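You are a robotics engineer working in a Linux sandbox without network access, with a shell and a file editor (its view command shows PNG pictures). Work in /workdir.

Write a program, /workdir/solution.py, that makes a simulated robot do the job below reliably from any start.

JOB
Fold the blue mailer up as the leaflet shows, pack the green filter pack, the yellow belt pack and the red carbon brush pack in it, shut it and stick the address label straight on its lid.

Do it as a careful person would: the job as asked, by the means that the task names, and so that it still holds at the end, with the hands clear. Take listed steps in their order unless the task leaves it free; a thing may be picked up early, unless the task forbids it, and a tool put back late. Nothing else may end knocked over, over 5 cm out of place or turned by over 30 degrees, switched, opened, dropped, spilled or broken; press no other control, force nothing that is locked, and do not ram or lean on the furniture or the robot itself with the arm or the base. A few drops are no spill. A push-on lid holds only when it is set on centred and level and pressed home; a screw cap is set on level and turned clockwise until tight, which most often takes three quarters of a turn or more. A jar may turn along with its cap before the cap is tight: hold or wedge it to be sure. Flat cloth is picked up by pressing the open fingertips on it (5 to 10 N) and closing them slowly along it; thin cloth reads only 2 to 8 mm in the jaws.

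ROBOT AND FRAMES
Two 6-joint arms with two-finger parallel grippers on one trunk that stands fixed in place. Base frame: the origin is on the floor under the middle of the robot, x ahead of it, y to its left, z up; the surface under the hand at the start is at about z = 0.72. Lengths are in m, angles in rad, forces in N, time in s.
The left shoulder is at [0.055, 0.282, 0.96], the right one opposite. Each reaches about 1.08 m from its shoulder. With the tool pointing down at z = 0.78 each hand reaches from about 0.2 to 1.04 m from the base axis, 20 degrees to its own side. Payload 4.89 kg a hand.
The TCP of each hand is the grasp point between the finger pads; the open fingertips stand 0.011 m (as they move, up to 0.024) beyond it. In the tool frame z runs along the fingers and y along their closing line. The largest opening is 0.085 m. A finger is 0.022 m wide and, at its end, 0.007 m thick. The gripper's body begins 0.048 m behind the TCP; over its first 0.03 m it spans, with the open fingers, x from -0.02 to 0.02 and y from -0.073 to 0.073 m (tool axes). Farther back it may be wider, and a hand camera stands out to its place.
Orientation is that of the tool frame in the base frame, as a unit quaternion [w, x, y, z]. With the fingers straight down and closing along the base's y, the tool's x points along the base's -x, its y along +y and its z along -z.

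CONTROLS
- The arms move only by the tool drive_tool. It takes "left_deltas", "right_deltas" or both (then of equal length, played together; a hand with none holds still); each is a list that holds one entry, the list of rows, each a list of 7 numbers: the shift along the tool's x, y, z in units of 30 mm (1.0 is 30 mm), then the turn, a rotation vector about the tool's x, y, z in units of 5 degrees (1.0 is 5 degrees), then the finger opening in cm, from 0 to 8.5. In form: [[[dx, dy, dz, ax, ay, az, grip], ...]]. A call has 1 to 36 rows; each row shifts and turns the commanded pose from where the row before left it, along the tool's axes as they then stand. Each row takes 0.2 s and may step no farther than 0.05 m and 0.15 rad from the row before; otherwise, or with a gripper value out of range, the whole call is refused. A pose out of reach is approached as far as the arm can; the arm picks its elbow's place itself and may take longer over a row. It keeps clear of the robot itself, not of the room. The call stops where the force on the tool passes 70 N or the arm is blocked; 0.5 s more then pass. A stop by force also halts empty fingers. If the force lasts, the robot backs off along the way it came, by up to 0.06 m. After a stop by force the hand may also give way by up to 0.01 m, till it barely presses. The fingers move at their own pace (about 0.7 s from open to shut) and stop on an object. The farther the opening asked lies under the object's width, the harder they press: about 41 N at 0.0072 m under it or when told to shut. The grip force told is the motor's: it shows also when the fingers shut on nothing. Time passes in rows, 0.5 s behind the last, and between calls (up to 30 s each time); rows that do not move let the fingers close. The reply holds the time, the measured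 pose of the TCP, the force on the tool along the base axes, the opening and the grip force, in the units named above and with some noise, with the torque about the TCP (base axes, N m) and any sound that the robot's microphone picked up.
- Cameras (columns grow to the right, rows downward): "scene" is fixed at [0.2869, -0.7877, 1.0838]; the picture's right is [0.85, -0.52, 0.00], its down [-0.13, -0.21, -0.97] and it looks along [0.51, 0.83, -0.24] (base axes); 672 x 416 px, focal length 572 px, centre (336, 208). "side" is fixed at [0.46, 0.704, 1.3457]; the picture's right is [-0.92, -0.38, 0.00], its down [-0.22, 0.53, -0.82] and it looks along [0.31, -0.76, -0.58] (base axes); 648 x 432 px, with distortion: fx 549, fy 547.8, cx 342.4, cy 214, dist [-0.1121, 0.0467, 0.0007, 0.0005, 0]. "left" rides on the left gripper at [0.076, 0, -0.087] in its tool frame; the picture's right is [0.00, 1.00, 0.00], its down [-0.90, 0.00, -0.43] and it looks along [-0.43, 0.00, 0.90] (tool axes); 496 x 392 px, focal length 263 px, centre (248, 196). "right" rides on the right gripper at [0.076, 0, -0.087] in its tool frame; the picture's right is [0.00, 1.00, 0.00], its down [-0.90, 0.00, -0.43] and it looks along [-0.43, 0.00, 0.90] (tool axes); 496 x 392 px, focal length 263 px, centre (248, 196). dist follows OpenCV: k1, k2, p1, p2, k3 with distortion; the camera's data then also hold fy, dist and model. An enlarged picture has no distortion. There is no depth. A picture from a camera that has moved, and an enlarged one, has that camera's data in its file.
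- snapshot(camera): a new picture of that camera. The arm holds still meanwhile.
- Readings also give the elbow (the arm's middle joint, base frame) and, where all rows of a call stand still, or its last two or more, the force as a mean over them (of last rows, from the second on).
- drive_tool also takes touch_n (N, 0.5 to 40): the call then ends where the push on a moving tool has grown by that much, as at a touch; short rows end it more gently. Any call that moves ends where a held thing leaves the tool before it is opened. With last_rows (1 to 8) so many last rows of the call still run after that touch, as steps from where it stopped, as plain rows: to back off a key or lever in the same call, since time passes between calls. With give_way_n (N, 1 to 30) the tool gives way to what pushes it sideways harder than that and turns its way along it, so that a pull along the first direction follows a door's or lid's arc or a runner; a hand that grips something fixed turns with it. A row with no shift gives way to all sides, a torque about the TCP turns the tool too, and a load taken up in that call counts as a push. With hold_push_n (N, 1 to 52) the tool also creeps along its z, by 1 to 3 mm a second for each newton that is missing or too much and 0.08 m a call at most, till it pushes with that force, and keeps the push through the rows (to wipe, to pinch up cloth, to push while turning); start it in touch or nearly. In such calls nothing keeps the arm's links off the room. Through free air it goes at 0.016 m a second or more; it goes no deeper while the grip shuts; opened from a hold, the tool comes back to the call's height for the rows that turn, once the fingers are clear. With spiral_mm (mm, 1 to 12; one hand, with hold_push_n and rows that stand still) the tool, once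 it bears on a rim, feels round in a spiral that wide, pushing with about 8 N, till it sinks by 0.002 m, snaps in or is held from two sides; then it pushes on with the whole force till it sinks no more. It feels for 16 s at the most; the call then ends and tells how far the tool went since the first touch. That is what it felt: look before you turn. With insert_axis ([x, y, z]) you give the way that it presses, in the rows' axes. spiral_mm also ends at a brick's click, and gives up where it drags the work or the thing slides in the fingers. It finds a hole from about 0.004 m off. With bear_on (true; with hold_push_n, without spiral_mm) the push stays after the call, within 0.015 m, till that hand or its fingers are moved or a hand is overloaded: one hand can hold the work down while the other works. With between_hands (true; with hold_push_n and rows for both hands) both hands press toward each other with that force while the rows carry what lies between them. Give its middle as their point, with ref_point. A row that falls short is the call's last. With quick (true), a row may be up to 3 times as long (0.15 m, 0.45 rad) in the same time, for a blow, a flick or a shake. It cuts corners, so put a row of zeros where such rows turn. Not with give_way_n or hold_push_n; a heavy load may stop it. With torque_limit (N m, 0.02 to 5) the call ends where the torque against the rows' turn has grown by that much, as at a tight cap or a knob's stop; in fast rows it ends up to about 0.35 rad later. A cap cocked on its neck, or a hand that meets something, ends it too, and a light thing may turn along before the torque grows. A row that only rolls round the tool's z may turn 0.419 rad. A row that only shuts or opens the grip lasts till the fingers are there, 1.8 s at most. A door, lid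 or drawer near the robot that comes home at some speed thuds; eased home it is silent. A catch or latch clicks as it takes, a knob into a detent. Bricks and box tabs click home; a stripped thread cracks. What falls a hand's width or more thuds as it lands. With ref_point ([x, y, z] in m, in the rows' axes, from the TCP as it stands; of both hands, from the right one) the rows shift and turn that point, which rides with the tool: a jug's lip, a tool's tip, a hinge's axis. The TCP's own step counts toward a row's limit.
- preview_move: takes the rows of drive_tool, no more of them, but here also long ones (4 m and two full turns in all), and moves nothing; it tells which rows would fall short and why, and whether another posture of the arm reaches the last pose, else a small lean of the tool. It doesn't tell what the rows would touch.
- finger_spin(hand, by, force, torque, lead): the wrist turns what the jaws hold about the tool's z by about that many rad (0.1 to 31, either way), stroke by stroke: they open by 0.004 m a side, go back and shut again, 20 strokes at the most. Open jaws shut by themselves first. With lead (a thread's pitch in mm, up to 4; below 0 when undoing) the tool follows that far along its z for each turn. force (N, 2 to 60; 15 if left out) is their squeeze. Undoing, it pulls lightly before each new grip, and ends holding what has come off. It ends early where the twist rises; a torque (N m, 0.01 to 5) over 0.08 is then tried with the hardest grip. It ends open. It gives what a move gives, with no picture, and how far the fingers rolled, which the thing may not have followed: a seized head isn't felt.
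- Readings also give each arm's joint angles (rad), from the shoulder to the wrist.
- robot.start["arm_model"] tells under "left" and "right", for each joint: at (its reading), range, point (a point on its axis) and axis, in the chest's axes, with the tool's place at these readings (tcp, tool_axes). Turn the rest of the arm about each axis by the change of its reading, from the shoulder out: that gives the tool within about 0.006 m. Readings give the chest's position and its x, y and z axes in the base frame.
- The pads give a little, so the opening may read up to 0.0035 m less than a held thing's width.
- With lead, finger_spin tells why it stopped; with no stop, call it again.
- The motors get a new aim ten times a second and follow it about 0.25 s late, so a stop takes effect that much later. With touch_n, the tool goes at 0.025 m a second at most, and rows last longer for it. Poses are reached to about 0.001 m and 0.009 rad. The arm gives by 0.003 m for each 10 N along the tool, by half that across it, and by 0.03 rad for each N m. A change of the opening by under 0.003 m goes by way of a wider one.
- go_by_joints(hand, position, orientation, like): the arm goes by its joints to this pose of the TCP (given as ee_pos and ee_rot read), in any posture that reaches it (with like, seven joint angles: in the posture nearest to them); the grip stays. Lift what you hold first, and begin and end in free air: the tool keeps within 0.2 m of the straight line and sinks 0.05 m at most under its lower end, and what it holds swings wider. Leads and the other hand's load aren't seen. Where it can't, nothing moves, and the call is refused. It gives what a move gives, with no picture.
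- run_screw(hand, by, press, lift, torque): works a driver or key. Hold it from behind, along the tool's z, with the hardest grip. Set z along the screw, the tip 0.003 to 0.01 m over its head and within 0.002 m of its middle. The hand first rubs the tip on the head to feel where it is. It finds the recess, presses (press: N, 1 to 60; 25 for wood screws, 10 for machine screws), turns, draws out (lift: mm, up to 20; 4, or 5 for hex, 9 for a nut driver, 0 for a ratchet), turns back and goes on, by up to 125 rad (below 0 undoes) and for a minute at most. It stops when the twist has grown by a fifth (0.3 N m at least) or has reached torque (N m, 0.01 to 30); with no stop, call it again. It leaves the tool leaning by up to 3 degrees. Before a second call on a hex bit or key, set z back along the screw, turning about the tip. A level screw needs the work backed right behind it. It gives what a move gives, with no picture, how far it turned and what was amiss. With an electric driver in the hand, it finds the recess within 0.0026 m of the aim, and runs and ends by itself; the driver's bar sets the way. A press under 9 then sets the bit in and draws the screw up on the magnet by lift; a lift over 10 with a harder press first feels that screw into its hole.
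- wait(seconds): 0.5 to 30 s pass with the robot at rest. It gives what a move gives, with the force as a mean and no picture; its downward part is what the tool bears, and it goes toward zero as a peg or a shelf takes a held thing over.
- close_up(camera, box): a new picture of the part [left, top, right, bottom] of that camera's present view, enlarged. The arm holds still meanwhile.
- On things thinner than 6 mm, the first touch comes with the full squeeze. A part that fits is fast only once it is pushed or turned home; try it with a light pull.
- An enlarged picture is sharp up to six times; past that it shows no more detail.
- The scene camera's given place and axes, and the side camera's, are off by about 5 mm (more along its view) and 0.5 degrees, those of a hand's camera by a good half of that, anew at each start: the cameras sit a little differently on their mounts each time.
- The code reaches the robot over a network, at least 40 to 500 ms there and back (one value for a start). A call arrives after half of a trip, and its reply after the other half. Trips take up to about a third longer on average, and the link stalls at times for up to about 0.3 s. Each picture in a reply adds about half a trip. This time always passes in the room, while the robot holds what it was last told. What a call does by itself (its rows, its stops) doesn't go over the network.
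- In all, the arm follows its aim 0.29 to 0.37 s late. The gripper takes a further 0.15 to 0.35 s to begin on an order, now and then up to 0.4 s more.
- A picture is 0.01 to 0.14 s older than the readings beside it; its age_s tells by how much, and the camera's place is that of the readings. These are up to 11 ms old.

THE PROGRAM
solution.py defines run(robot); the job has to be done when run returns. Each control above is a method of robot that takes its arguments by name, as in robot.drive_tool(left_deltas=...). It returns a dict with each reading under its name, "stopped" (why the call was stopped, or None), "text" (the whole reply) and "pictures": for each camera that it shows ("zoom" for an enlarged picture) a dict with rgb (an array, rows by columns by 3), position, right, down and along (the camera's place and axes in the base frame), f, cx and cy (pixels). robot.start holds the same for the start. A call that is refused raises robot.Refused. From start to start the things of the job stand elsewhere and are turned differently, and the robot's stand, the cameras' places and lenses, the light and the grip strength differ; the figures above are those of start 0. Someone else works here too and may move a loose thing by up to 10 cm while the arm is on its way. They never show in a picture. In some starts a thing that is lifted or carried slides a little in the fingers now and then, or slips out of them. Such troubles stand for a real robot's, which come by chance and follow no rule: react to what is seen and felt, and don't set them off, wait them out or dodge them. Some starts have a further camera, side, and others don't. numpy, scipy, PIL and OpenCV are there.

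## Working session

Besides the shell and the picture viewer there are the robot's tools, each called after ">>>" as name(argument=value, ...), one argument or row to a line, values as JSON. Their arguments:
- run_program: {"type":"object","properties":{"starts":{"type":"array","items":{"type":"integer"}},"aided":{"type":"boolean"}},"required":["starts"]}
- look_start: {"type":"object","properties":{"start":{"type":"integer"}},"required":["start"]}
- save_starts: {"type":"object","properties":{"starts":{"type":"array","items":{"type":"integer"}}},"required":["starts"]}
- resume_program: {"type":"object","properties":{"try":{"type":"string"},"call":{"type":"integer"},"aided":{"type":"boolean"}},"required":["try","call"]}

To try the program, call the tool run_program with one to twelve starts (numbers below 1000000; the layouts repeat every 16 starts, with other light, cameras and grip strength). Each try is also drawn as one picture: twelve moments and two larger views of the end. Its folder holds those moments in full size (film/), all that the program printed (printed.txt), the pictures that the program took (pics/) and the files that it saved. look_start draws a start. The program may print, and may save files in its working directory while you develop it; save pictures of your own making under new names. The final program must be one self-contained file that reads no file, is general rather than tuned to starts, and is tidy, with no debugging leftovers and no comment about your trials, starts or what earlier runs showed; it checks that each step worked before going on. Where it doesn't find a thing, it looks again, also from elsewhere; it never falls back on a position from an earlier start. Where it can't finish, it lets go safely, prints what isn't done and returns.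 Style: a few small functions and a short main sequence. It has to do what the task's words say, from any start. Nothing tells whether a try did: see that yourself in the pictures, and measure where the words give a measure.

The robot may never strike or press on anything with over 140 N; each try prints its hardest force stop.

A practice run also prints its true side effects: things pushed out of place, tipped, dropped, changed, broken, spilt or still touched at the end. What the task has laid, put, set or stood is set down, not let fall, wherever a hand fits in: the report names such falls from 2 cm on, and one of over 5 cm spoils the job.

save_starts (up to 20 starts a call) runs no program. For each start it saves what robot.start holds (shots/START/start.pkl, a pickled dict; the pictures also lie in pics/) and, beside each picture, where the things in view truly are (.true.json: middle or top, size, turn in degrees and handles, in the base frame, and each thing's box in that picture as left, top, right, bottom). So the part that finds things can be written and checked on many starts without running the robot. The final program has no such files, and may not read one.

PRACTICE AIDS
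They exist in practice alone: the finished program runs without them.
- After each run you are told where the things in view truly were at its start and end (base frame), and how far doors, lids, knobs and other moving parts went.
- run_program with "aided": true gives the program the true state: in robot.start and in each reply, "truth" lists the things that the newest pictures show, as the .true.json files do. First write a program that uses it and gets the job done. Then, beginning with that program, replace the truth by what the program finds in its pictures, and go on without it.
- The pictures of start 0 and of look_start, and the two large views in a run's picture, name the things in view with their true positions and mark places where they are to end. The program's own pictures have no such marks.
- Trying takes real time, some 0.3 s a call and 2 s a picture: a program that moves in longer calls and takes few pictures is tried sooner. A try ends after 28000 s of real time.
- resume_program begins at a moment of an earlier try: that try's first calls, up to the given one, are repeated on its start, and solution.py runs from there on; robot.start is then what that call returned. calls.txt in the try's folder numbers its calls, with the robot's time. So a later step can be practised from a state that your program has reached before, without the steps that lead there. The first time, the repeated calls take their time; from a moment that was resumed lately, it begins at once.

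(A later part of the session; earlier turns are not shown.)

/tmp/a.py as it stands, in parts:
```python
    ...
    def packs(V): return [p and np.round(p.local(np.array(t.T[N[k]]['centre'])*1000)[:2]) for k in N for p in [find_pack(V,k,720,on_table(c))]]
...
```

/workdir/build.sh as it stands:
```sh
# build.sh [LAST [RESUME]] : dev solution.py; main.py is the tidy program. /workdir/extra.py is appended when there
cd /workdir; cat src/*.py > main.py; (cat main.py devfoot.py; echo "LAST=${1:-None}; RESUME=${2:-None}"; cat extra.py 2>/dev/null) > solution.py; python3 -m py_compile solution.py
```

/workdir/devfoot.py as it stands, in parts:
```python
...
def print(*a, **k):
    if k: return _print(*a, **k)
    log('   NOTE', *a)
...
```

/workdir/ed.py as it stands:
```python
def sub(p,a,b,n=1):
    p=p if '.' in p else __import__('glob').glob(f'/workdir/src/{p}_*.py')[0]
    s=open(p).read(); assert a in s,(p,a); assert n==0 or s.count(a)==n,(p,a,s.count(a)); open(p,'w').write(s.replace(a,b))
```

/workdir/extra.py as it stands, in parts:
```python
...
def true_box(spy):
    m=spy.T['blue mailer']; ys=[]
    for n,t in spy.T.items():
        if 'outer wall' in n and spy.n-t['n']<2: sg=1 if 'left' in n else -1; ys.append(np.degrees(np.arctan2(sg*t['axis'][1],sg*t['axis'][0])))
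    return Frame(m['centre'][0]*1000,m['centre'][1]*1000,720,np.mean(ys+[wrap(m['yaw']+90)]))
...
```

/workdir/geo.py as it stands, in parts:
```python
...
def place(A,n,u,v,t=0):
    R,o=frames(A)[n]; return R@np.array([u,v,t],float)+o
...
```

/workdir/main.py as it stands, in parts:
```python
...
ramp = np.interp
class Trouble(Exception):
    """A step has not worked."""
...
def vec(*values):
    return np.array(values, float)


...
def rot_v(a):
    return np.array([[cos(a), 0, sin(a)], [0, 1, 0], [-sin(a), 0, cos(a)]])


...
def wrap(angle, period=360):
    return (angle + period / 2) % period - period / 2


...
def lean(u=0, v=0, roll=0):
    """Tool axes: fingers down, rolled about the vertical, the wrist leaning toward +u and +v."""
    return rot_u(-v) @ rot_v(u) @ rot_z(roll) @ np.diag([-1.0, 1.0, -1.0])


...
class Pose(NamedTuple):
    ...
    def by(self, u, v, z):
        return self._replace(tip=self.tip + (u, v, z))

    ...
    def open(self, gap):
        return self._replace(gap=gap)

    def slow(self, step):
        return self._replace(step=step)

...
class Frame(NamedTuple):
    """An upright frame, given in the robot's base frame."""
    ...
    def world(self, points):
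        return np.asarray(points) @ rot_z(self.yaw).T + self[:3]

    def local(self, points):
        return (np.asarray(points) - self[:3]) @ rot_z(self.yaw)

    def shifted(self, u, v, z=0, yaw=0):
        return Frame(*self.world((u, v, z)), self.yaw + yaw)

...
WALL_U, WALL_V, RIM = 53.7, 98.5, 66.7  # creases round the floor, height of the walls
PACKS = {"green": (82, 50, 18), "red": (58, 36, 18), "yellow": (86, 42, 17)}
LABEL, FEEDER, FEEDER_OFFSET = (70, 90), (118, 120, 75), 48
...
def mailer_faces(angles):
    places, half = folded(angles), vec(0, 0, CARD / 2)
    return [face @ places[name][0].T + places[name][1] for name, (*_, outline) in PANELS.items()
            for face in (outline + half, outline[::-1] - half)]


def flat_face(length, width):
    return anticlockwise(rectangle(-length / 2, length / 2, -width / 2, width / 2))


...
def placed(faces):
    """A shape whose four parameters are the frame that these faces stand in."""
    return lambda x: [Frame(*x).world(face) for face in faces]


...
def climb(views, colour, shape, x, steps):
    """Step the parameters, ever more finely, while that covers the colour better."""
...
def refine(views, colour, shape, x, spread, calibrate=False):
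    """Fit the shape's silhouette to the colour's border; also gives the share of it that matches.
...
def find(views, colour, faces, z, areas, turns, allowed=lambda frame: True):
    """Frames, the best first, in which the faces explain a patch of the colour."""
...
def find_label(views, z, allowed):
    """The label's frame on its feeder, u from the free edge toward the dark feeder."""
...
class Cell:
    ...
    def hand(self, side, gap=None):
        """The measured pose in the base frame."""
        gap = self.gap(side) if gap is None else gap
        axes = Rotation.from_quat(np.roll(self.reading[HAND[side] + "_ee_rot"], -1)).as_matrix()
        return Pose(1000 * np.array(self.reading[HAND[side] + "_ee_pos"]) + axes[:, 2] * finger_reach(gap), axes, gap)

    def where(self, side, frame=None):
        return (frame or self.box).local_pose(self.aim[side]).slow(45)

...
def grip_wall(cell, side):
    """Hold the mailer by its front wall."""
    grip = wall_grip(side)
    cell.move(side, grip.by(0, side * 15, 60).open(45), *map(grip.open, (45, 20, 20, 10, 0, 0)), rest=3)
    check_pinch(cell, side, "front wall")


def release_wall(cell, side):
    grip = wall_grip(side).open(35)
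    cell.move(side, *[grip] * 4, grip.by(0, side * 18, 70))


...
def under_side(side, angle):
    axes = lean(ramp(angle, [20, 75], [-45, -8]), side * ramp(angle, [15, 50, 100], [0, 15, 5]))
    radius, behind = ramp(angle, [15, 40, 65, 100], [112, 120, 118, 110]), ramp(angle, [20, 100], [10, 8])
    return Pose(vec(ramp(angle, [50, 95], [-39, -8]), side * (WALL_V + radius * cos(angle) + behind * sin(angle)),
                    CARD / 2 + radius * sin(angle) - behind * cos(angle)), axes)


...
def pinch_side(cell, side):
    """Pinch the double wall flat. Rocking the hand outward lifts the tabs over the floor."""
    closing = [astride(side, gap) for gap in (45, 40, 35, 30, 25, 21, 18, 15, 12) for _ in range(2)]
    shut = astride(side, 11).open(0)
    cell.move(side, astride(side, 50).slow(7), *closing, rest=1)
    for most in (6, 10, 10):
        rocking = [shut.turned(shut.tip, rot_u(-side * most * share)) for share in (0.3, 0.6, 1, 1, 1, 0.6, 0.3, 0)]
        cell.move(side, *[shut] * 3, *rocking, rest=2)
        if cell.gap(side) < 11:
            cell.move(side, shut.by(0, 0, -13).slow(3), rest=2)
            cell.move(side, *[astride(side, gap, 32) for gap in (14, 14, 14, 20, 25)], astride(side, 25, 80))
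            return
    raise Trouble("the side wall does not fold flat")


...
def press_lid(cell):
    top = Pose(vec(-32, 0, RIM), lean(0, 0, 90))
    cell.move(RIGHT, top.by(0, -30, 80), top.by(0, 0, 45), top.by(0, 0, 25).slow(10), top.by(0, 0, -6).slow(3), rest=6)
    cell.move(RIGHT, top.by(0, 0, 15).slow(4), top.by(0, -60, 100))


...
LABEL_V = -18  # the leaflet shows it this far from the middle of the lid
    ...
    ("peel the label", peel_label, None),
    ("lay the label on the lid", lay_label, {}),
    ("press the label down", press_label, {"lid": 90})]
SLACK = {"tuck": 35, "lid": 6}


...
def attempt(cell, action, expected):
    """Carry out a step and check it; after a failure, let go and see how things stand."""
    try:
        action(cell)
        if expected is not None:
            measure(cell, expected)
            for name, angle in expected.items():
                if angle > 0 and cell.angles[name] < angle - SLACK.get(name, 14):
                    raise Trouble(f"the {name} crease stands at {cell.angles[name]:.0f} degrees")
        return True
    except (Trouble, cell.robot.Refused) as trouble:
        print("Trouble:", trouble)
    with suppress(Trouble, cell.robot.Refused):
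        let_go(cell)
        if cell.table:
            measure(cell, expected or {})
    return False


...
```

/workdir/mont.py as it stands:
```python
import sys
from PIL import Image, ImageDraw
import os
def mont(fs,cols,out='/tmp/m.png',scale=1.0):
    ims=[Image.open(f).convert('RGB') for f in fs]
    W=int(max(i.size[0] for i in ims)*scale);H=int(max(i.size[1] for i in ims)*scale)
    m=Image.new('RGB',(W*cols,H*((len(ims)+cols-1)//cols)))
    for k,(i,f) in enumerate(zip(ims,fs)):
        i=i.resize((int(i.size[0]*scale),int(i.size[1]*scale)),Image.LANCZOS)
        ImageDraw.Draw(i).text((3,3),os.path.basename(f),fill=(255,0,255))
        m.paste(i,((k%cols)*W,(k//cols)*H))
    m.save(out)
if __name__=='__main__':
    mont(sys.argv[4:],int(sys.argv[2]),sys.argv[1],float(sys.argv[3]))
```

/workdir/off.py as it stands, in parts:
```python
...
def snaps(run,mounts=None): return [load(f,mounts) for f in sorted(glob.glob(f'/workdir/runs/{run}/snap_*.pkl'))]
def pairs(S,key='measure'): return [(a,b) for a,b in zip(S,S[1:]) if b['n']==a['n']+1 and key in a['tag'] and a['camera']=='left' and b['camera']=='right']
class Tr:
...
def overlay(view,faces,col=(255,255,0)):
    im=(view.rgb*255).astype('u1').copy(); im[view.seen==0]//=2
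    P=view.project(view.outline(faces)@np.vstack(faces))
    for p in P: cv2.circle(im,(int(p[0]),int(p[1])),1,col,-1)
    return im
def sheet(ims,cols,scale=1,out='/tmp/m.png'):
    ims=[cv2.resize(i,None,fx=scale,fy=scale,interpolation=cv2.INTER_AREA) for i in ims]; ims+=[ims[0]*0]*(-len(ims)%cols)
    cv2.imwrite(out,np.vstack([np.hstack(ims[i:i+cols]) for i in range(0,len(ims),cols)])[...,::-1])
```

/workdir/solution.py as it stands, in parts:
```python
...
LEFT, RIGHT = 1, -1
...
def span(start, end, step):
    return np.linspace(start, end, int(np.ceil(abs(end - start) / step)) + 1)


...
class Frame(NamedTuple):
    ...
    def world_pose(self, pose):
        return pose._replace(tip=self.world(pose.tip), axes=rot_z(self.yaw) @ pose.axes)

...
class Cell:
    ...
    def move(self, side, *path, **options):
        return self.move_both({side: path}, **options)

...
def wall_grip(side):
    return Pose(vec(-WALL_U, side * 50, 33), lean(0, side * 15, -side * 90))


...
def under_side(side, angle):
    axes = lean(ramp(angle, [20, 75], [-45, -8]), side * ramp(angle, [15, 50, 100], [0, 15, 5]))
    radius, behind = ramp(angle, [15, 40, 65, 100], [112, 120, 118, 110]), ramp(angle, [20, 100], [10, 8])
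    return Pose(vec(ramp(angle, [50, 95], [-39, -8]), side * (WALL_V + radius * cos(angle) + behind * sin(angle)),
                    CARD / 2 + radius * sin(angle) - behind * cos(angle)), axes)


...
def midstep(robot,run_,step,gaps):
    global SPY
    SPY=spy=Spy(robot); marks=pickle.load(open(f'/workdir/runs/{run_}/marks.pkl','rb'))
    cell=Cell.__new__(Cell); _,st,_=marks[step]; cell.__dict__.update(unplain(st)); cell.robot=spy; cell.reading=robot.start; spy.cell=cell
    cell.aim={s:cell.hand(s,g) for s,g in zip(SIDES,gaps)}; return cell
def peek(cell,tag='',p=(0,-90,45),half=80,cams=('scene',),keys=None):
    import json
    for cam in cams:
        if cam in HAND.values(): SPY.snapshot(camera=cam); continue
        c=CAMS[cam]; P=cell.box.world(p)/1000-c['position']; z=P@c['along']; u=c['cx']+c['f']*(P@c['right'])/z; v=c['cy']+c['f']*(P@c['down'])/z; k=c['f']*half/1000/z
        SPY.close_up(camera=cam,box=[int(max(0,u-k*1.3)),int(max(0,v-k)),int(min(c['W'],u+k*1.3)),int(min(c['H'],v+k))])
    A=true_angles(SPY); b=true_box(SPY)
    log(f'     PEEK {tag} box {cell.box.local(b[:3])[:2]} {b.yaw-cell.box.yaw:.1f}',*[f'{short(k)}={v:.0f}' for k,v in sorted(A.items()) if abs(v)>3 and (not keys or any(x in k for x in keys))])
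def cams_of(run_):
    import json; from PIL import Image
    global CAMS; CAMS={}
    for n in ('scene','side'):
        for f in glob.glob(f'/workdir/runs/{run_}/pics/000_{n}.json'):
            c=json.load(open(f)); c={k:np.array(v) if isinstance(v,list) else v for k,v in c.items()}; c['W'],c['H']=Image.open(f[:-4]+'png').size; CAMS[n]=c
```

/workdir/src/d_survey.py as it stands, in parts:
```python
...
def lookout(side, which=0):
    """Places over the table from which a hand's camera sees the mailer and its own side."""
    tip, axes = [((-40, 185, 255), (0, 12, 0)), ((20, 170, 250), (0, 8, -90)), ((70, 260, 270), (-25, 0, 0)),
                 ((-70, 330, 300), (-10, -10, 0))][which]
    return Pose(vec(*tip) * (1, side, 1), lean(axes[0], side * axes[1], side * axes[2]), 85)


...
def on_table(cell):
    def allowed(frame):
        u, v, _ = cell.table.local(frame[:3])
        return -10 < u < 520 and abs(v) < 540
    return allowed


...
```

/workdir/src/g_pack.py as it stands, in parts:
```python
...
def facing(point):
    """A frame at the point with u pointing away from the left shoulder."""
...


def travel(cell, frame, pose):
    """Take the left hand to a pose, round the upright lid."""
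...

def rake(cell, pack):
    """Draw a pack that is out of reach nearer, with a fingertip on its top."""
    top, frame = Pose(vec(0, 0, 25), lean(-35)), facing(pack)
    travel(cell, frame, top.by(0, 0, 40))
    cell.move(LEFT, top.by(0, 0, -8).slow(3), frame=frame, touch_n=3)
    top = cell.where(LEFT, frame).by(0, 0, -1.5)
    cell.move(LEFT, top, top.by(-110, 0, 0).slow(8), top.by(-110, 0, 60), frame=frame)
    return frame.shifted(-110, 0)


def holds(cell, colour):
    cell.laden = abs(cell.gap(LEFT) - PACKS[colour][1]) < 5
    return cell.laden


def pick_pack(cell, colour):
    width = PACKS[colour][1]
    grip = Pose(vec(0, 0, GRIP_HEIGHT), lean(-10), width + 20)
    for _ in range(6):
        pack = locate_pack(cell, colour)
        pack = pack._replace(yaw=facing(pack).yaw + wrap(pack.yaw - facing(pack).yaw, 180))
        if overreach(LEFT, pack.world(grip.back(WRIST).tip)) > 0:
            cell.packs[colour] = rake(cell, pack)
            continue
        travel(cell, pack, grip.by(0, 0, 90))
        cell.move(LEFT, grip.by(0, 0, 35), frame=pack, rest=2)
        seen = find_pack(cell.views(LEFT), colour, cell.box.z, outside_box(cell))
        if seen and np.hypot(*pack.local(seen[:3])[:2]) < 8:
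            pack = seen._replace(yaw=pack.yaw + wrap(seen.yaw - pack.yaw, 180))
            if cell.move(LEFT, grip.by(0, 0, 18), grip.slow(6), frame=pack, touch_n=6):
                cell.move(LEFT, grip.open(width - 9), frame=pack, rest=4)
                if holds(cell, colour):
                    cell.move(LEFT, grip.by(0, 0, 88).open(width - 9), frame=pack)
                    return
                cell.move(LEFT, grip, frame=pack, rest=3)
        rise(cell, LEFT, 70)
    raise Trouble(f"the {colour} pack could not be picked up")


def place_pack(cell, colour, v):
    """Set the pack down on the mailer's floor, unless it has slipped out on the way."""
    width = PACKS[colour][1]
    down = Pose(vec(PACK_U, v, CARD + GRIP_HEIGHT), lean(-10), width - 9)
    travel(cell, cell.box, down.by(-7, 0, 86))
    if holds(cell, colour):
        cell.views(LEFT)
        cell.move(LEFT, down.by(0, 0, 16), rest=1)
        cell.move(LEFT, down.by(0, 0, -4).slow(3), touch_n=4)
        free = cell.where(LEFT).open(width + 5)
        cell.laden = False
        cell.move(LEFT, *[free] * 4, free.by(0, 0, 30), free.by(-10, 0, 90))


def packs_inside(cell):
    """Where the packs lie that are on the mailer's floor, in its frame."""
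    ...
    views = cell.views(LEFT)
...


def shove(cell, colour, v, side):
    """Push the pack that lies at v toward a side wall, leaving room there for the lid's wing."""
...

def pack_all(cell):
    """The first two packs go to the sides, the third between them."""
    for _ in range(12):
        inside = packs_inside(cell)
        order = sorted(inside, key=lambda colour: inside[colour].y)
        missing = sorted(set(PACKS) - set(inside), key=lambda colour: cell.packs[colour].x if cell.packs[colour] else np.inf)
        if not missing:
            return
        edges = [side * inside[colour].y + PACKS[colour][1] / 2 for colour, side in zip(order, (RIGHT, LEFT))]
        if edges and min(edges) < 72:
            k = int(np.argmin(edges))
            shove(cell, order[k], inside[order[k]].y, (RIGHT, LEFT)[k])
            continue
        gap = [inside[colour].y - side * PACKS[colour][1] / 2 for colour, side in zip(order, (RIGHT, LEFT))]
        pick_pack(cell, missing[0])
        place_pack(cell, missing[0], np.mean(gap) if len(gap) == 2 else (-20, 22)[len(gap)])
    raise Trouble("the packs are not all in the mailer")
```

View /tmp/m.png

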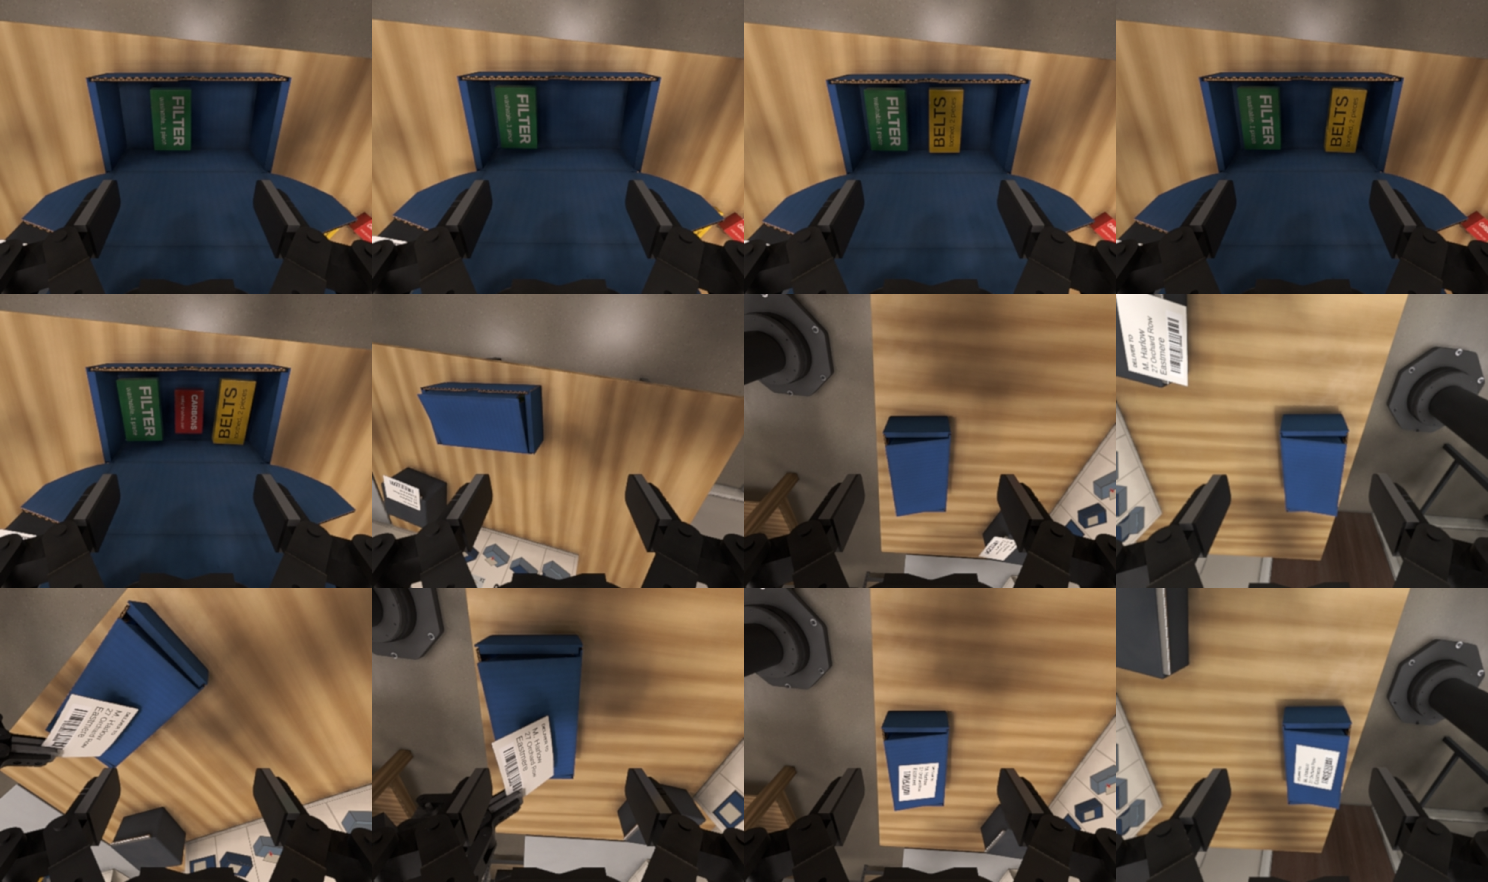

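```bash
cd /workdir
cat > exp.py <<'E'
def run(robot):
    R='067_start11'; cell=midstep(robot,R,7,(0,0)); cams_of(R); side=RIGHT
    cell.aim[LEFT]=cell.box.world_pose(wall_grip(LEFT))
    P=lambda t:peek(cell,t,cams=tuple(CAMS),p=(0,-130,55),half=110,keys=('right','front','back'))
    P('start')
    for a,b in ((12,30),(30,45),(45,60),(60,80),(80,100)):
        cell.move(side,*[under_side(side,x) for x in span(a,b,5)],rest=1); P(f'{b}')
E
./build.sh; cat exp.py >> solution.py; grep -n "t=29[3-6]\| 29[3-6]\." runs/067_start11/calls.txt | cut -c1-120; sed -n 128,133p runs/067_start11/calls.txt | cut -c1-120
```

```text
130:130 294.8 s drive_tool
128 290.6 s drive_tool
129 292.9 s drive_tool
130 294.8 s drive_tool
131 302.7 s drive_tool
132 308.3 s drive_tool
133 316.4 s drive_tool
```

>>> resume_program(
  try="067_start11",
  call=130,
  aided=true,
)

```text
start 11: the program ran to its end; ended at 305 s after 17 calls; force stops 0; side effects: spares mailer front is still touched; spares mailer right inner is still touched; picture: runs/068_start11/film.png
truly, at the start (base frame, m): blue mailer middle [0.648, -0.106, 0.721], turned -77.0 degrees; green filter pack middle [0.462, 0.15, 0.729], turned 71.0 degrees; blue mailer inside top [0.652, -0.105, 0.723], turned -77.0 degrees; yellow belt pack middle [0.644, 0.342, 0.728], turned -124.0 degrees; red carbon brush pack middle [0.686, 0.23, 0.729], turned -66.0 degrees; address label middle [0.94, -0.314, 0.795], turned -49.0 degrees; blue mailer right inner wall middle [0.695, -0.3, 0.721], turned to 0.0 degrees (shut 90.0, open 0.0); blue mailer right wall top middle [0.687, -0.267, 0.721], turned to 0.0 degrees (shut 90.0, open 0.0); blue mailer right outer wall middle [0.679, -0.233, 0.721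], turned to -0.0 degrees (shut 90.0, open 0.0); blue mailer right front ear middle [0.595, -0.241, 0.721], turned to -0.0 degrees (shut 90.0, open 0.0); blue mailer right back ear middle [0.757, -0.202, 0.721], turned to 0.0 degrees (shut 90.0, open 0.0); blue mailer left inner wall middle [0.602, 0.087, 0.721], turned to 0.0 degrees (shut 90.0, open 0.0); blue mailer right lid wing middle [0.838, -0.174, 0.721], turned to 0.0 degrees (shut 90.0, open 0.0); blue mailer left wall top middle [0.61, 0.054, 0.721], turned to 0.0 degrees (shut 90.0, open 0.0); blue mailer front wall middle [0.566, -0.126, 0.721], turned to 0.0 degrees (shut 90.0, open 0.0); blue mailer back wall middle [0.731, -0.086, 0.721], turned to -0.0 degrees (shut 90.0, open 0.0)
truly, at the end (base frame, m): blue mailer middle [0.618, -0.115, 0.722], turned -51.0 degrees; green filter pack middle [0.462, 0.15, 0.729], turned 71.0 degrees; blue mailer inside top [0.621, -0.112, 0.723], turned -51.0 degrees; yellow belt pack middle [0.644, 0.342, 0.728], turned -124.0 degrees; red carbon brush pack middle [0.686, 0.23, 0.729], turned -66.0 degrees; address label middle [0.94, -0.314, 0.795], turned -49.0 degrees; blue mailer right inner wall middle [0.671, -0.179, 0.82], turned to 10.8 degrees (shut 90.0, open 0.0); blue mailer left front ear middle [0.536, -0.062, 0.752], turned to 93.5 degrees (shut 90.0, open 0.0); blue mailer front wall middle [0.577, -0.149, 0.753], turned to 89.7 degrees (shut 90.0, open 0.0); blue mailer right wall top middle [0.68, -0.19, 0.788], turned to 12.5 degrees (shut 90.0, open 0.0); blue mailer right lid wing middle [0.74, -0.157, 0.836], turned to 0.9 degrees (shut 90.0, open 0.0); blue mailer left back ear middle [0.583, -0.019, 0.754], turned to 86.8 degrees (shut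 90.0, open 0.0); blue mailer right outer wall middle [0.68, -0.191, 0.754], turned to 90.4 degrees (shut 90.0, open 0.0); blue mailer right front ear middle [0.655, -0.207, 0.752], turned to 91.4 degrees (shut 90.0, open 0.0); blue mailer left outer wall middle [0.536, -0.014, 0.722], turned to 0.6 degrees (shut 90.0, open 0.0); blue mailer right back ear middle [0.705, -0.166, 0.755], turned to 90.3 degrees (shut 90.0, open 0.0)
truly, parts that move: blue mailer right inner wall turns from 90 (shut) to 0 (open) degrees: 0 at the start, 0 to 10.8 on the way, 10.8 at the end; blue mailer right wall top turns from 90 (shut) to 0 (open) degrees: 0 at the start, -0.3 to 12.6 on the way, 12.5 at the end; blue mailer right outer wall turns from 90 (shut) to 0 (open) degrees: -0 at the start, -0 to 90.4 on the way, 90.4 at the end; blue mailer right front ear turns from 90 (shut) to 0 (open) degrees: -0 at the start, -35.8 to 163.5 on the way, 91.4 at the end; blue mailer right back ear turns from 90 (shut) to 0 (open) degrees: 0 at the start, -33 to 157.6 on the way, 90.3 at the end; blue mailer left inner wall turns from 90 (shut) to 0 (open) degrees: 0 at the start, 0 to 0 on the way, -0 at the end; blue mailer right lid wing turns from 90 (shut) to 0 (open) degrees: 0 at the start, 0 to 1.2 on the way, 0.9 at the end; blue mailer left wall top turns from 90 (shut) to 0 (open) degrees: 0 at the start, 0 to 0.8 on the way, 0.8 at the end
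```

```bash
cd /workdir; cut -c1-200 runs/068_start11/log.txt; python3 mont.py /tmp/m.png 4 0.55 runs/068_start11/pics/*zoom*.png
```

```text
     PEEK start box [1.1 0.4] 0.9 B=84 F=90 LBE=87 LFE=94 RFE=91 RI=5 RO=14 RT=6
#3 t=297 <module>>run:1411 R[ -38.7 -204.4   51.4] F[-2.6 -0.2 -0.9] g0.0
     PEEK 30 box [3.1 1.3] 1.5 B=83 F=89 LBE=87 LFE=94 RFE=91 RI=5 RO=30 RT=6
#6 t=299 <module>>run:1411 R[ -38.4 -190.4   80.9] F[-0.1 -1.2 -0.2] g0.0
     PEEK 45 box [1.1 0.4] 0.3 B=83 F=90 LBE=87 LFE=94 RFE=91 RI=7 RO=43 RT=8
#9 t=301 <module>>run:1411 R[ -31.2 -165.7  100.3] F[-0.  -0.6  0.2] g0.0
     PEEK 60 box [1.1 0.4] 0.6 B=83 F=90 LBE=87 LFE=94 RFE=91 RI=6 RO=57 RT=7
#12 t=303 <module>>run:1411 R[ -17.  -126.5  113.2] F[ 0.1 -0.6 -0.3] g0.0
     PEEK 80 box [1.1 0.4] 0.3 B=83 F=90 LBE=87 LFE=94 RBE=88 RFE=91 RI=5 RO=77 RT=6
#15 t=305 <module>>run:1411 R[ -7.  -87.2 112. ] F[-0.9 -1.7  0. ] g0.0
     PEEK 100 box [1.1 0.4] 0.3 B=83 F=90 LBE=87 LFE=94 RBE=90 RFE=91 RI=11 RO=90 RT=12
```

View /tmp/m.png

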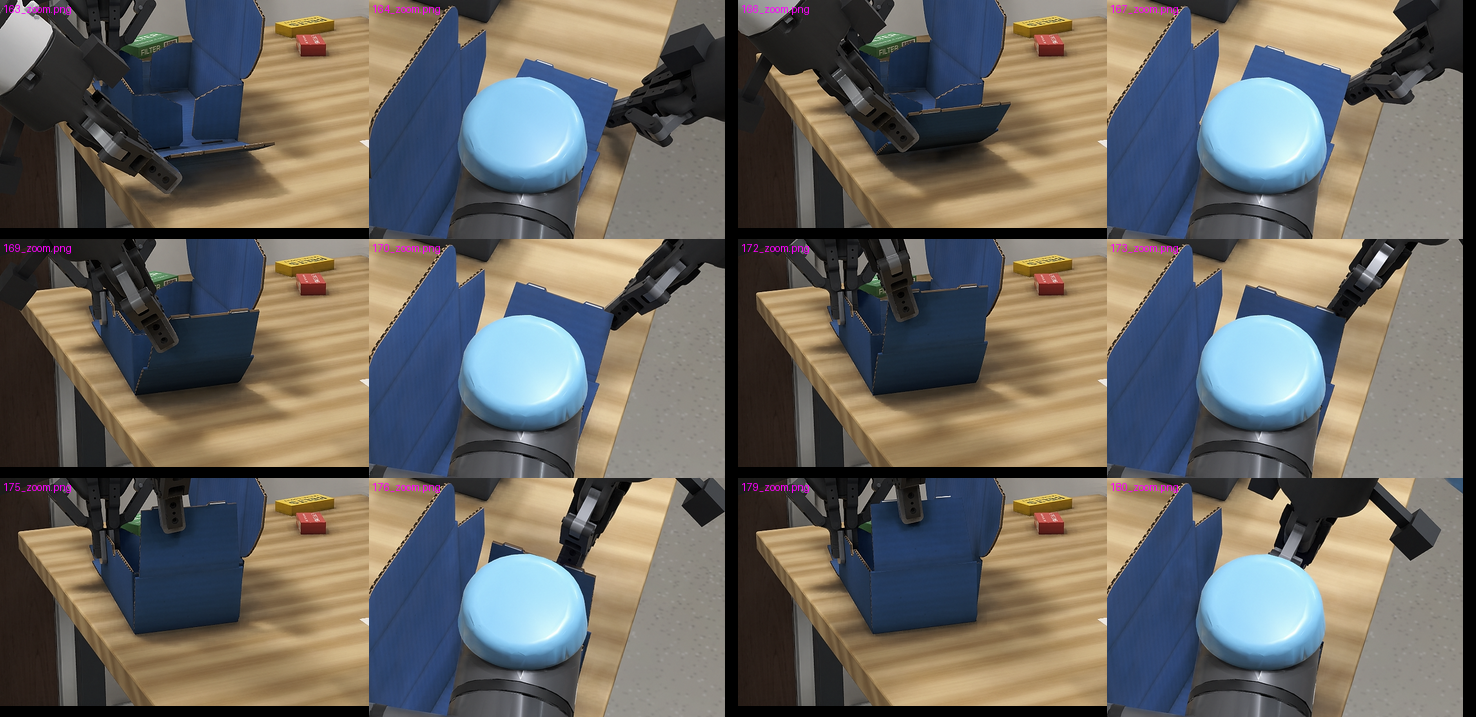

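```bash
cd /workdir
python3 - <<'E'
from ed import sub
sub('f','''    axes = lean(ramp(angle, [20, 75], [-45, -8]), side * ramp(angle, [15, 50, 100], [0, 15, 5]))
''','''    axes = lean(ramp(angle, [50, 92], [-45, -8]), side * ramp(angle, [15, 50, 100], [0, 36, 5]))
''')
sub('f','''for most in (6, 10, 10):''','''for most in (6, 10, 10, 12, 12, 12):''')
sub('z','''            for name, angle in expected.items():
                if angle > 0 and cell.angles[name] < angle - SLACK.get(name, 14):
                    raise Trouble(f"the {name} crease stands at {cell.angles[name]:.0f} degrees")
''','''            hidden = {name: angle for name, angle in expected.items() if name.endswith(("top", "inner", "tuck"))}
            for name, angle in expected.items():
                if name not in hidden and cell.angles[name] < angle - 14 and angle > 0:
                    raise Trouble(f"the {name} crease stands at {cell.angles[name]:.0f} degrees")
            cell.angles.update(hidden)
''')
sub('z','''SLACK = {"tuck": 35, "lid": 6}\n''','')
sub('z','''press_label, {"lid": 90})''','''press_label, None)''')
sub('z','''lay_label, {})''','''lay_label, None)''')
sub('h','''    top = Pose(vec(-32, 0, RIM), lean(0, 0, 90))
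    cell.move(RIGHT, top.by(0, -30, 80), top.by(0, 0, 45), top.by(0, 0, 25).slow(10), top.by(0, 0, -6).slow(3), rest=6)
    cell.move(RIGHT, top.by(0, 0, 15).slow(4), top.by(0, -60, 100))
''','''    """Press the lid home, lift the finger and feel whether it has stayed down."""
    top = Pose(vec(-32, 0, RIM), lean(0, 0, 90))
    cell.move(RIGHT, top.by(0, -30, 80), top.by(0, 0, 45), top.by(0, 0, 28).slow(10), rest=1)
    cell.move(RIGHT, top.by(0, 0, -7).slow(3), rest=6, touch_n=22)
    cell.move(RIGHT, top.by(0, 0, 25).slow(5), rest=3)
    cell.move(RIGHT, top.by(0, 0, -1).slow(3), touch_n=1.5)
    height = cell.box.local(cell.hand(RIGHT).tip)[2]
    cell.move(RIGHT, top.by(0, 0, 30).slow(8), top.by(0, -60, 100))
    if height > RIM + 3:
        raise Trouble("the lid does not stay shut")
''')
s=open('src/g_pack.py').read()
a=s.index('def rake'); b=s.index('def holds')
s=s[:a]+'''def rake(cell, frame, above, shift):
    """Set a fingertip on the pack below and draw it along."""
    travel(cell, frame, above.by(0, 0, 70))
    cell.move(LEFT, above, frame=frame, rest=1)
    cell.move(LEFT, above.by(0, 0, -16).slow(3), frame=frame, touch_n=3)
    top = cell.where(LEFT, frame).by(0, 0, -1.5)
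    cell.move(LEFT, top, *[top.by(*shift, 0).slow(8)] * 2, top.by(*shift, 75), frame=frame)


'''+s[b:]
s=s.replace('''            cell.packs[colour] = rake(cell, pack)
''','''            rake(cell, facing(pack), Pose(vec(0, 0, 33), lean(-35)), (-110, 0))
            cell.packs[colour] = facing(pack).shifted(-110, 0)
''')
s=s.replace('''def place_pack(cell, colour, v):
    """Set the pack down on the mailer's floor, unless it has slipped out on the way."""''','''def place_pack(cell, colour, v, lowest):
    """Set the pack down in the mailer, unless it has slipped out on the way."""''')
s=s.replace('''down.by(0, 0, -4).slow(3), touch_n=4)''','''down.by(0, 0, lowest - down.tip[2]).slow(3), touch_n=4)''')
s=s[:s.index('def pack_all')]+'''def clear_lid_way(cell, inside):
    """Draw back a pack that lies where a wing or the tuck will come down; False if none does."""
    for colour, pack in inside.items():
        length, width, _ = PACKS[colour]
        u, v = np.clip(pack.x, length / 2 - 41, 99), np.clip(pack.y, width / 2 - 79, 79 - width / 2)
        if max(abs(u - pack.x), abs(v - pack.y)) > 4:
            grip_wall(cell, RIGHT)
            rake(cell, cell.box, Pose(vec(pack.x, np.clip(pack.y, -47, 47), 34), lean(-10)), (u - pack.x, v - pack.y))
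            release_wall(cell, RIGHT)
            cell.move(RIGHT, lookout(RIGHT))
            return True
    return False


def pack_all(cell):
    """The first two packs go to the sides, the third between them, where only the fingers' thin ends fit."""
    for _ in range(14):
        inside = packs_inside(cell)
        missing = sorted(set(PACKS) - set(inside), key=lambda colour: cell.packs[colour].x if cell.packs[colour] else np.inf)
        if not missing:
            if not clear_lid_way(cell, inside):
                return
            continue
        sides = list(zip(sorted(inside, key=lambda colour: inside[colour].y), (RIGHT, LEFT)))
        short = [(colour, inside[colour].y, side) for colour, side in sides if side * inside[colour].y + PACKS[colour][1] / 2 < 73]
        if short:
            shove(cell, *short[-1])
            continue
        pick_pack(cell, missing[0])
        if len(inside) < 2:
            place_pack(cell, missing[0], (-20, 24)[len(inside)], 8)
        else:
            place_pack(cell, missing[0], np.mean([inside[colour].y - side * PACKS[colour][1] / 2 for colour, side in sides]), 16.5)
    raise Trouble("the packs do not lie in the mailer as they should")
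'''
open('src/g_pack.py','w').write(s)
E
./build.sh; cat > t_lab.py <<'E'
exec(open('off.py').read())
def held(place,height):
    hinge=vec(-11.7,0,0.5)
    return lambda x:[place.world(hinge+(Frame(x[0],x[1],0,x[2]).world(flat_face(*LABEL))-hinge*(1,0,0))@rot_v(x[3]).T+(0,0,height))]
ims=[]
for run in sys.argv[1:]:
  for d in snaps(run):
    if 'lay_label' in d['tag']:
        c=d['cell']; v=d['view'](); place=c.box.shifted(0,LABEL_V,RIM-0.5); sh=held(place,60)
        _,x=climb([v],'white',sh,(0,0,0,40),(2,2,2,3)); x,m=refine([v],'white',sh,x,(8,8,8,8))
        t=[t for t in d['truth'] if t['name']=='address label']
        print(run,d['n'],x,round(m,2),place.local(np.array(t[0]['centre'])*1000) if t else 0,place.local(sh(x)[0].mean(0)),t[0]['yaw']+90-place.yaw,t[0].get('tilt'))
        ims.append(overlay(v,sh(x))[150:,:700])
sheet(ims,4,0.55)
E
python3 t_lab.py 067_start1 067_start4
```

```text
067_start1 336 [-7.1  7.5  0.3 44.3] 0.67 [-8.3 -0.1 49.9] [-8.4  7.5 57.3] 4.262664046161303 46
067_start1 338 [-4.7  6.3 -0.4 44.3] 0.68 [-8.3 -0.1 49.9] [-6.7  6.3 55.6] 4.262664046161303 46
067_start4 339 [-15.1   4.1  13.   31.3] 0.48 [-6.1 -0.4 49.7] [-14.6   4.1  62.3] 4.372702582099327 46
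067_start4 341 [-1.9  5.1  1.6 42.8] 0.61 [-6.1 -0.4 49.7] [-4.5  5.1 53.8] 4.372702582099327 46
```

View /tmp/m.png

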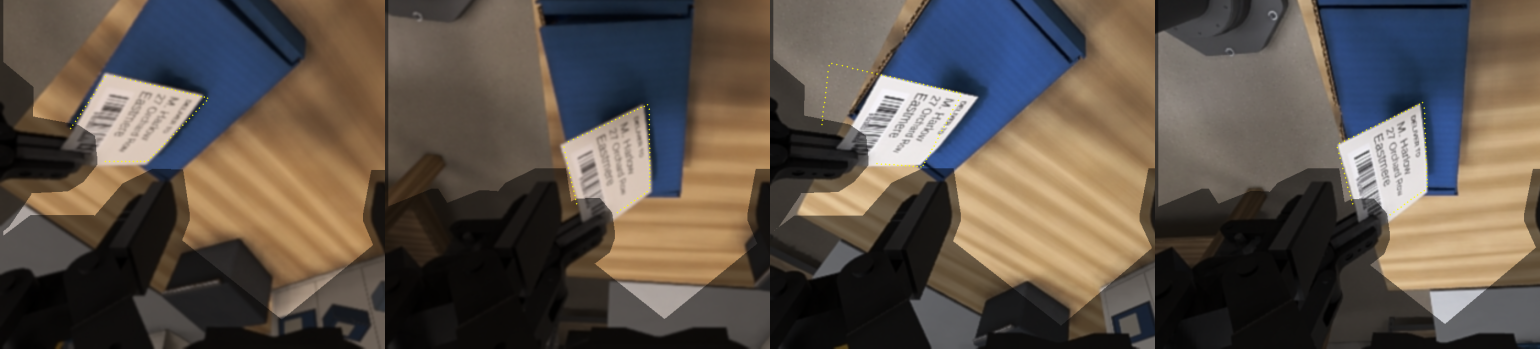

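```bash
cd /workdir; cat > /tmp/t.py <<'E'
exec(open('/workdir/off.py').read())
ims=[]
for run in ('067_start1','067_start4','067_start3','067_start11'):
    S=snaps(run)
    for a,b in pairs(S,'look_from') + pairs(S,'drag'):
        c=a['cell']; V=[a['view'](),b['view']()]; tb=true_box(Tr(a,b))
        x,m=refine(V,'blue',placed(mailer_faces({})),c.box,(3,3,0.5,1))
        o=[round(refine(V,'blue',placed(mailer_faces({})),c.box.shifted(*s),(3,3,0.5,1))[1],2) for s in ((30,0),(0,30),(-60,0),(0,-80),(50,50),(15,0),(0,15))]
        print(run,a['n'],a['tag'],round(m,2),c.box.local(x[:3]),c.box.local(tb[:3]),o)
        if len(ims)<2: ims+=[overlay(v,placed(mailer_faces({}))(x)) for v in V]
    for d in S:
        if 'peel_label' in d['tag'] and 'locate' not in d['tag']:
            c=d['cell']; l=find_label([d['view']()],c.label.z,on_table(c)); print(run,d['tag'],l and (c.label.local(l[:3]),l.yaw-c.label.yaw))
    for a,b in pairs(S,'label_on_lid'):
        c=a['cell']; V=[a['view'](),b['view']()]; t=Tr(a,b); area=6300
        for l in find(V,"white",[flat_face(*LABEL)],c.box.z+RIM-1,(0.5*area,1.5*area),(0,90),partial(in_box,c)): print(run,'on lid',c.box.local(l[:3]),wrap(l.yaw-c.box.yaw,180),c.box.local(np.array(t.T['address label']['centre'])*1000),t.T['address label']['yaw']+90-c.box.yaw); break
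sheet(ims,2,0.6)
E
python3 /tmp/t.py; sed -n '/STEP 15 /,$p' runs/067_start4/log.txt | grep -v look_round | cut -c1-170 | head -24
```

```text
067_start1 11 slide_to_edge>drag:656 0.73 [0.1 0.1 0.2] [0.4 1.1 0.8] [np.float64(0.17), np.float64(0.2), np.float64(0.14), np.float64(0.08), np.float64(0.07), np.float64(0.37), np.float64(0.23)]
067_start1 25 slide_to_edge>drag:656 0.75 [ 0.3 -0.   0.1] [1.2 0.7 0.3] [np.float64(0.16), np.float64(0.15), np.float64(0.14), np.float64(0.08), np.float64(0.04), np.float64(0.32), np.float64(0.25)]
067_start1 attempt>peel_label:1166 (array([1.5, 1.6, 0.2]), np.float64(-0.17050725404874356))
067_start1 attempt>peel_label:1174 None
067_start1 on lid [  0.7 -15.6  65.7] -3.491171723100962 [ -2.7 -17.7  77.1] -4.9130005441338644
067_start1 on lid [  4.  -12.3  65.7] -3.768812033196852 [  0.1 -14.7  77.1] -4.833254141992662
067_start1 on lid [ -2.1 -22.   65.7] -4.017313319464947 [ -0.4 -13.8  76.1] -4.962251343180346
067_start4 11 slide_to_edge>drag:656 0.7 [-0.1 -0.2  0.3] [ 0.7 -0.4  0.9] [np.float64(0.13), np.float64(0.13), np.float64(0.14), np.float64(0.04), np.float64(0.04), np.float64(0.28), np.float64(0.27)]
067_start4 25 slide_to_edge>drag:656 0.71 [ 0.  -0.3  0.3] [ 0.7 -0.3  0.3] [np.float64(0.15), np.float64(0.11), np.float64(0.14), np.float64(0.05), np.float64(0.04), np.float64(0.27), np.float64(0.23)]
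067_start4 attempt>peel_label:1166 (array([0.2, 0.5, 0.1]), np.float64(0.033661140345429885))
067_start4 attempt>peel_label:1174 None
067_start4 on lid [ -0.4 -19.   65.5] -0.16700824111302381 [  0.4 -19.1  63.9] 0.23266366644526304
067_start4 on lid [  0.2 -19.2  65.4] -0.176149352467462 [  1.4 -19.   63.9] 0.23266366644526304
067_start4 on lid [ -0.4 -18.6  65.5] -0.2721964948477762 [  0.9 -18.3  63.8] 0.20484327979492978
067_start4 on lid [  0.3 -18.8  65.4] -0.14594212302489495 [  1.  -19.3  63.8] 0.20484327979492978
067_start3 11 slide_to_edge>drag:656 0.76 [-0.2  0.  -0.5] [ 0.2 -0.1  1. ] [np.float64(0.14), np.float64(0.13), np.float64(0.16), np.float64(0.04), np.float64(0.04), np.float64(0.3), np.float64(0.73)]
067_start3 25 slide_to_edge>drag:656 0.73 [ 0.2 -0.  -0.5] [ 0.2 -0.4  0.2] [np.float64(0.14), np.float64(0.14), np.float64(0.13), np.float64(0.03), np.float64(0.04), np.float64(0.29), np.float64(0.51)]
067_start11 11 slide_to_edge>drag:656 0.55 [-0.3 -0.5  0.1] [-0.1  0.3  0.5] [np.float64(0.18), np.float64(0.16), np.float64(0.13), np.float64(0.05), np.float64(0.04), np.float64(0.37), np.float64(0.48)]
067_start11 25 slide_to_edge>drag:656 0.62 [-0.3 -0.5  0.3] [ 0.1 -0.4  0.2] [np.float64(0.15), np.float64(0.13), np.float64(0.13), np.float64(0.06), np.float64(0.04), np.float64(0.34), np.float64(0.5)]
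STEP 15 peel the label (call 329)
#330 t=834 peel_label>locate_label:1151 R[ 240.  -300.9  184.1] F[-0.9 -0.1  1. ] g85.0
#332 t=838 attempt>peel_label:1164 R[ 251.  -331.6  104.4] F[-0.   0.1  0.3] g36.6
#334 t=844 attempt>peel_label:1171 R[ 278.3 -330.4   81.9] F[-3.3  0.1 -0.1] g0.6
#335 t=849 attempt>peel_label:1172 R[ 279.2 -330.7  182.9] F[-0.2 -1.4  0.2] g0.6
   real 1334
STEP 16 lay the label on the lid (call 336)
#337 t=853 attempt>lay_label:1182 R[-18.3 -53.7 133.2] F[-0.5  0.3  0.4] g0.6
#338 t=855 attempt>lay_label:1184 L[ 60.   77.  191.9] F[0.1 0.5 0.1] g85.0
#340 t=858 attempt>lay_label:1185 L[ 25.8  41.4 195.6] F[-0.3  0.8 -0.1] g85.0
#342 t=860 attempt>lay_label:1186 L[  3.9  76.6 166.4] F[-0.4 -0.1  0.6] g0.0
#343 t=864 attempt>lay_label:1187 R[-19.4 -54.2  74.1] F[-0.1 -0.3  0.5] g0.6
#344 t=867 attempt>lay_label:1188 L[  4.2 -12.5  68.7] F[-1.7  0.8  8. ] g0.0
#345 t=873 attempt>lay_label:1190 L[  4.3 -12.6  68.7] F[-2.1  0.9  8.3] g0.0 R[-59.9 -94.5 193.5] F[-0.1  0.8 -0.9] g12.1
#346 t=874 attempt>lay_label:1191 L[  3.5  47.  145.6] F[-0.5  0.4  0.7] g0.0
#353 t=887 measure>measure:606 L[-39.7 185.7 254.2] F[0.3 0.3 0.1] g85.0 R[ -39.6 -184.   255.3] F[0.1 0.1 0.8] g85.0
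   measure 0.90 moved [-0.5  0.2] 0.1 z 720.1 ERR [ 0.  -0.1] 0.2 F=89/89 B=90/91 L=83/91 | 
   real 1398
STEP 17 press the label down (call 353)
#357 t=896 attempt>press_label:1209 L[-22.4  14.7  74.6] F[-0.5 -0.4 -0.1] g0.0
#358 t=902 attempt>press_label:1209 L[-23.   -8.8  75.6] F[-0.5  0.4 -0.4] g0.0
#359 t=907 attempt>press_label:1209 L[-22.6 -31.5  75.2] F[ 0.2 -1.  -0.4] g0.0
#360 t=912 attempt>press_label:1209 L[-22.4 -53.2  75.6] F[ 0.5  0.2 -0.1] g0.0
#361 t=914 press_label>rise:701 L[-22.7 -54.2 135.5] F[ 1.  -0.  -0.2] g0.0
```

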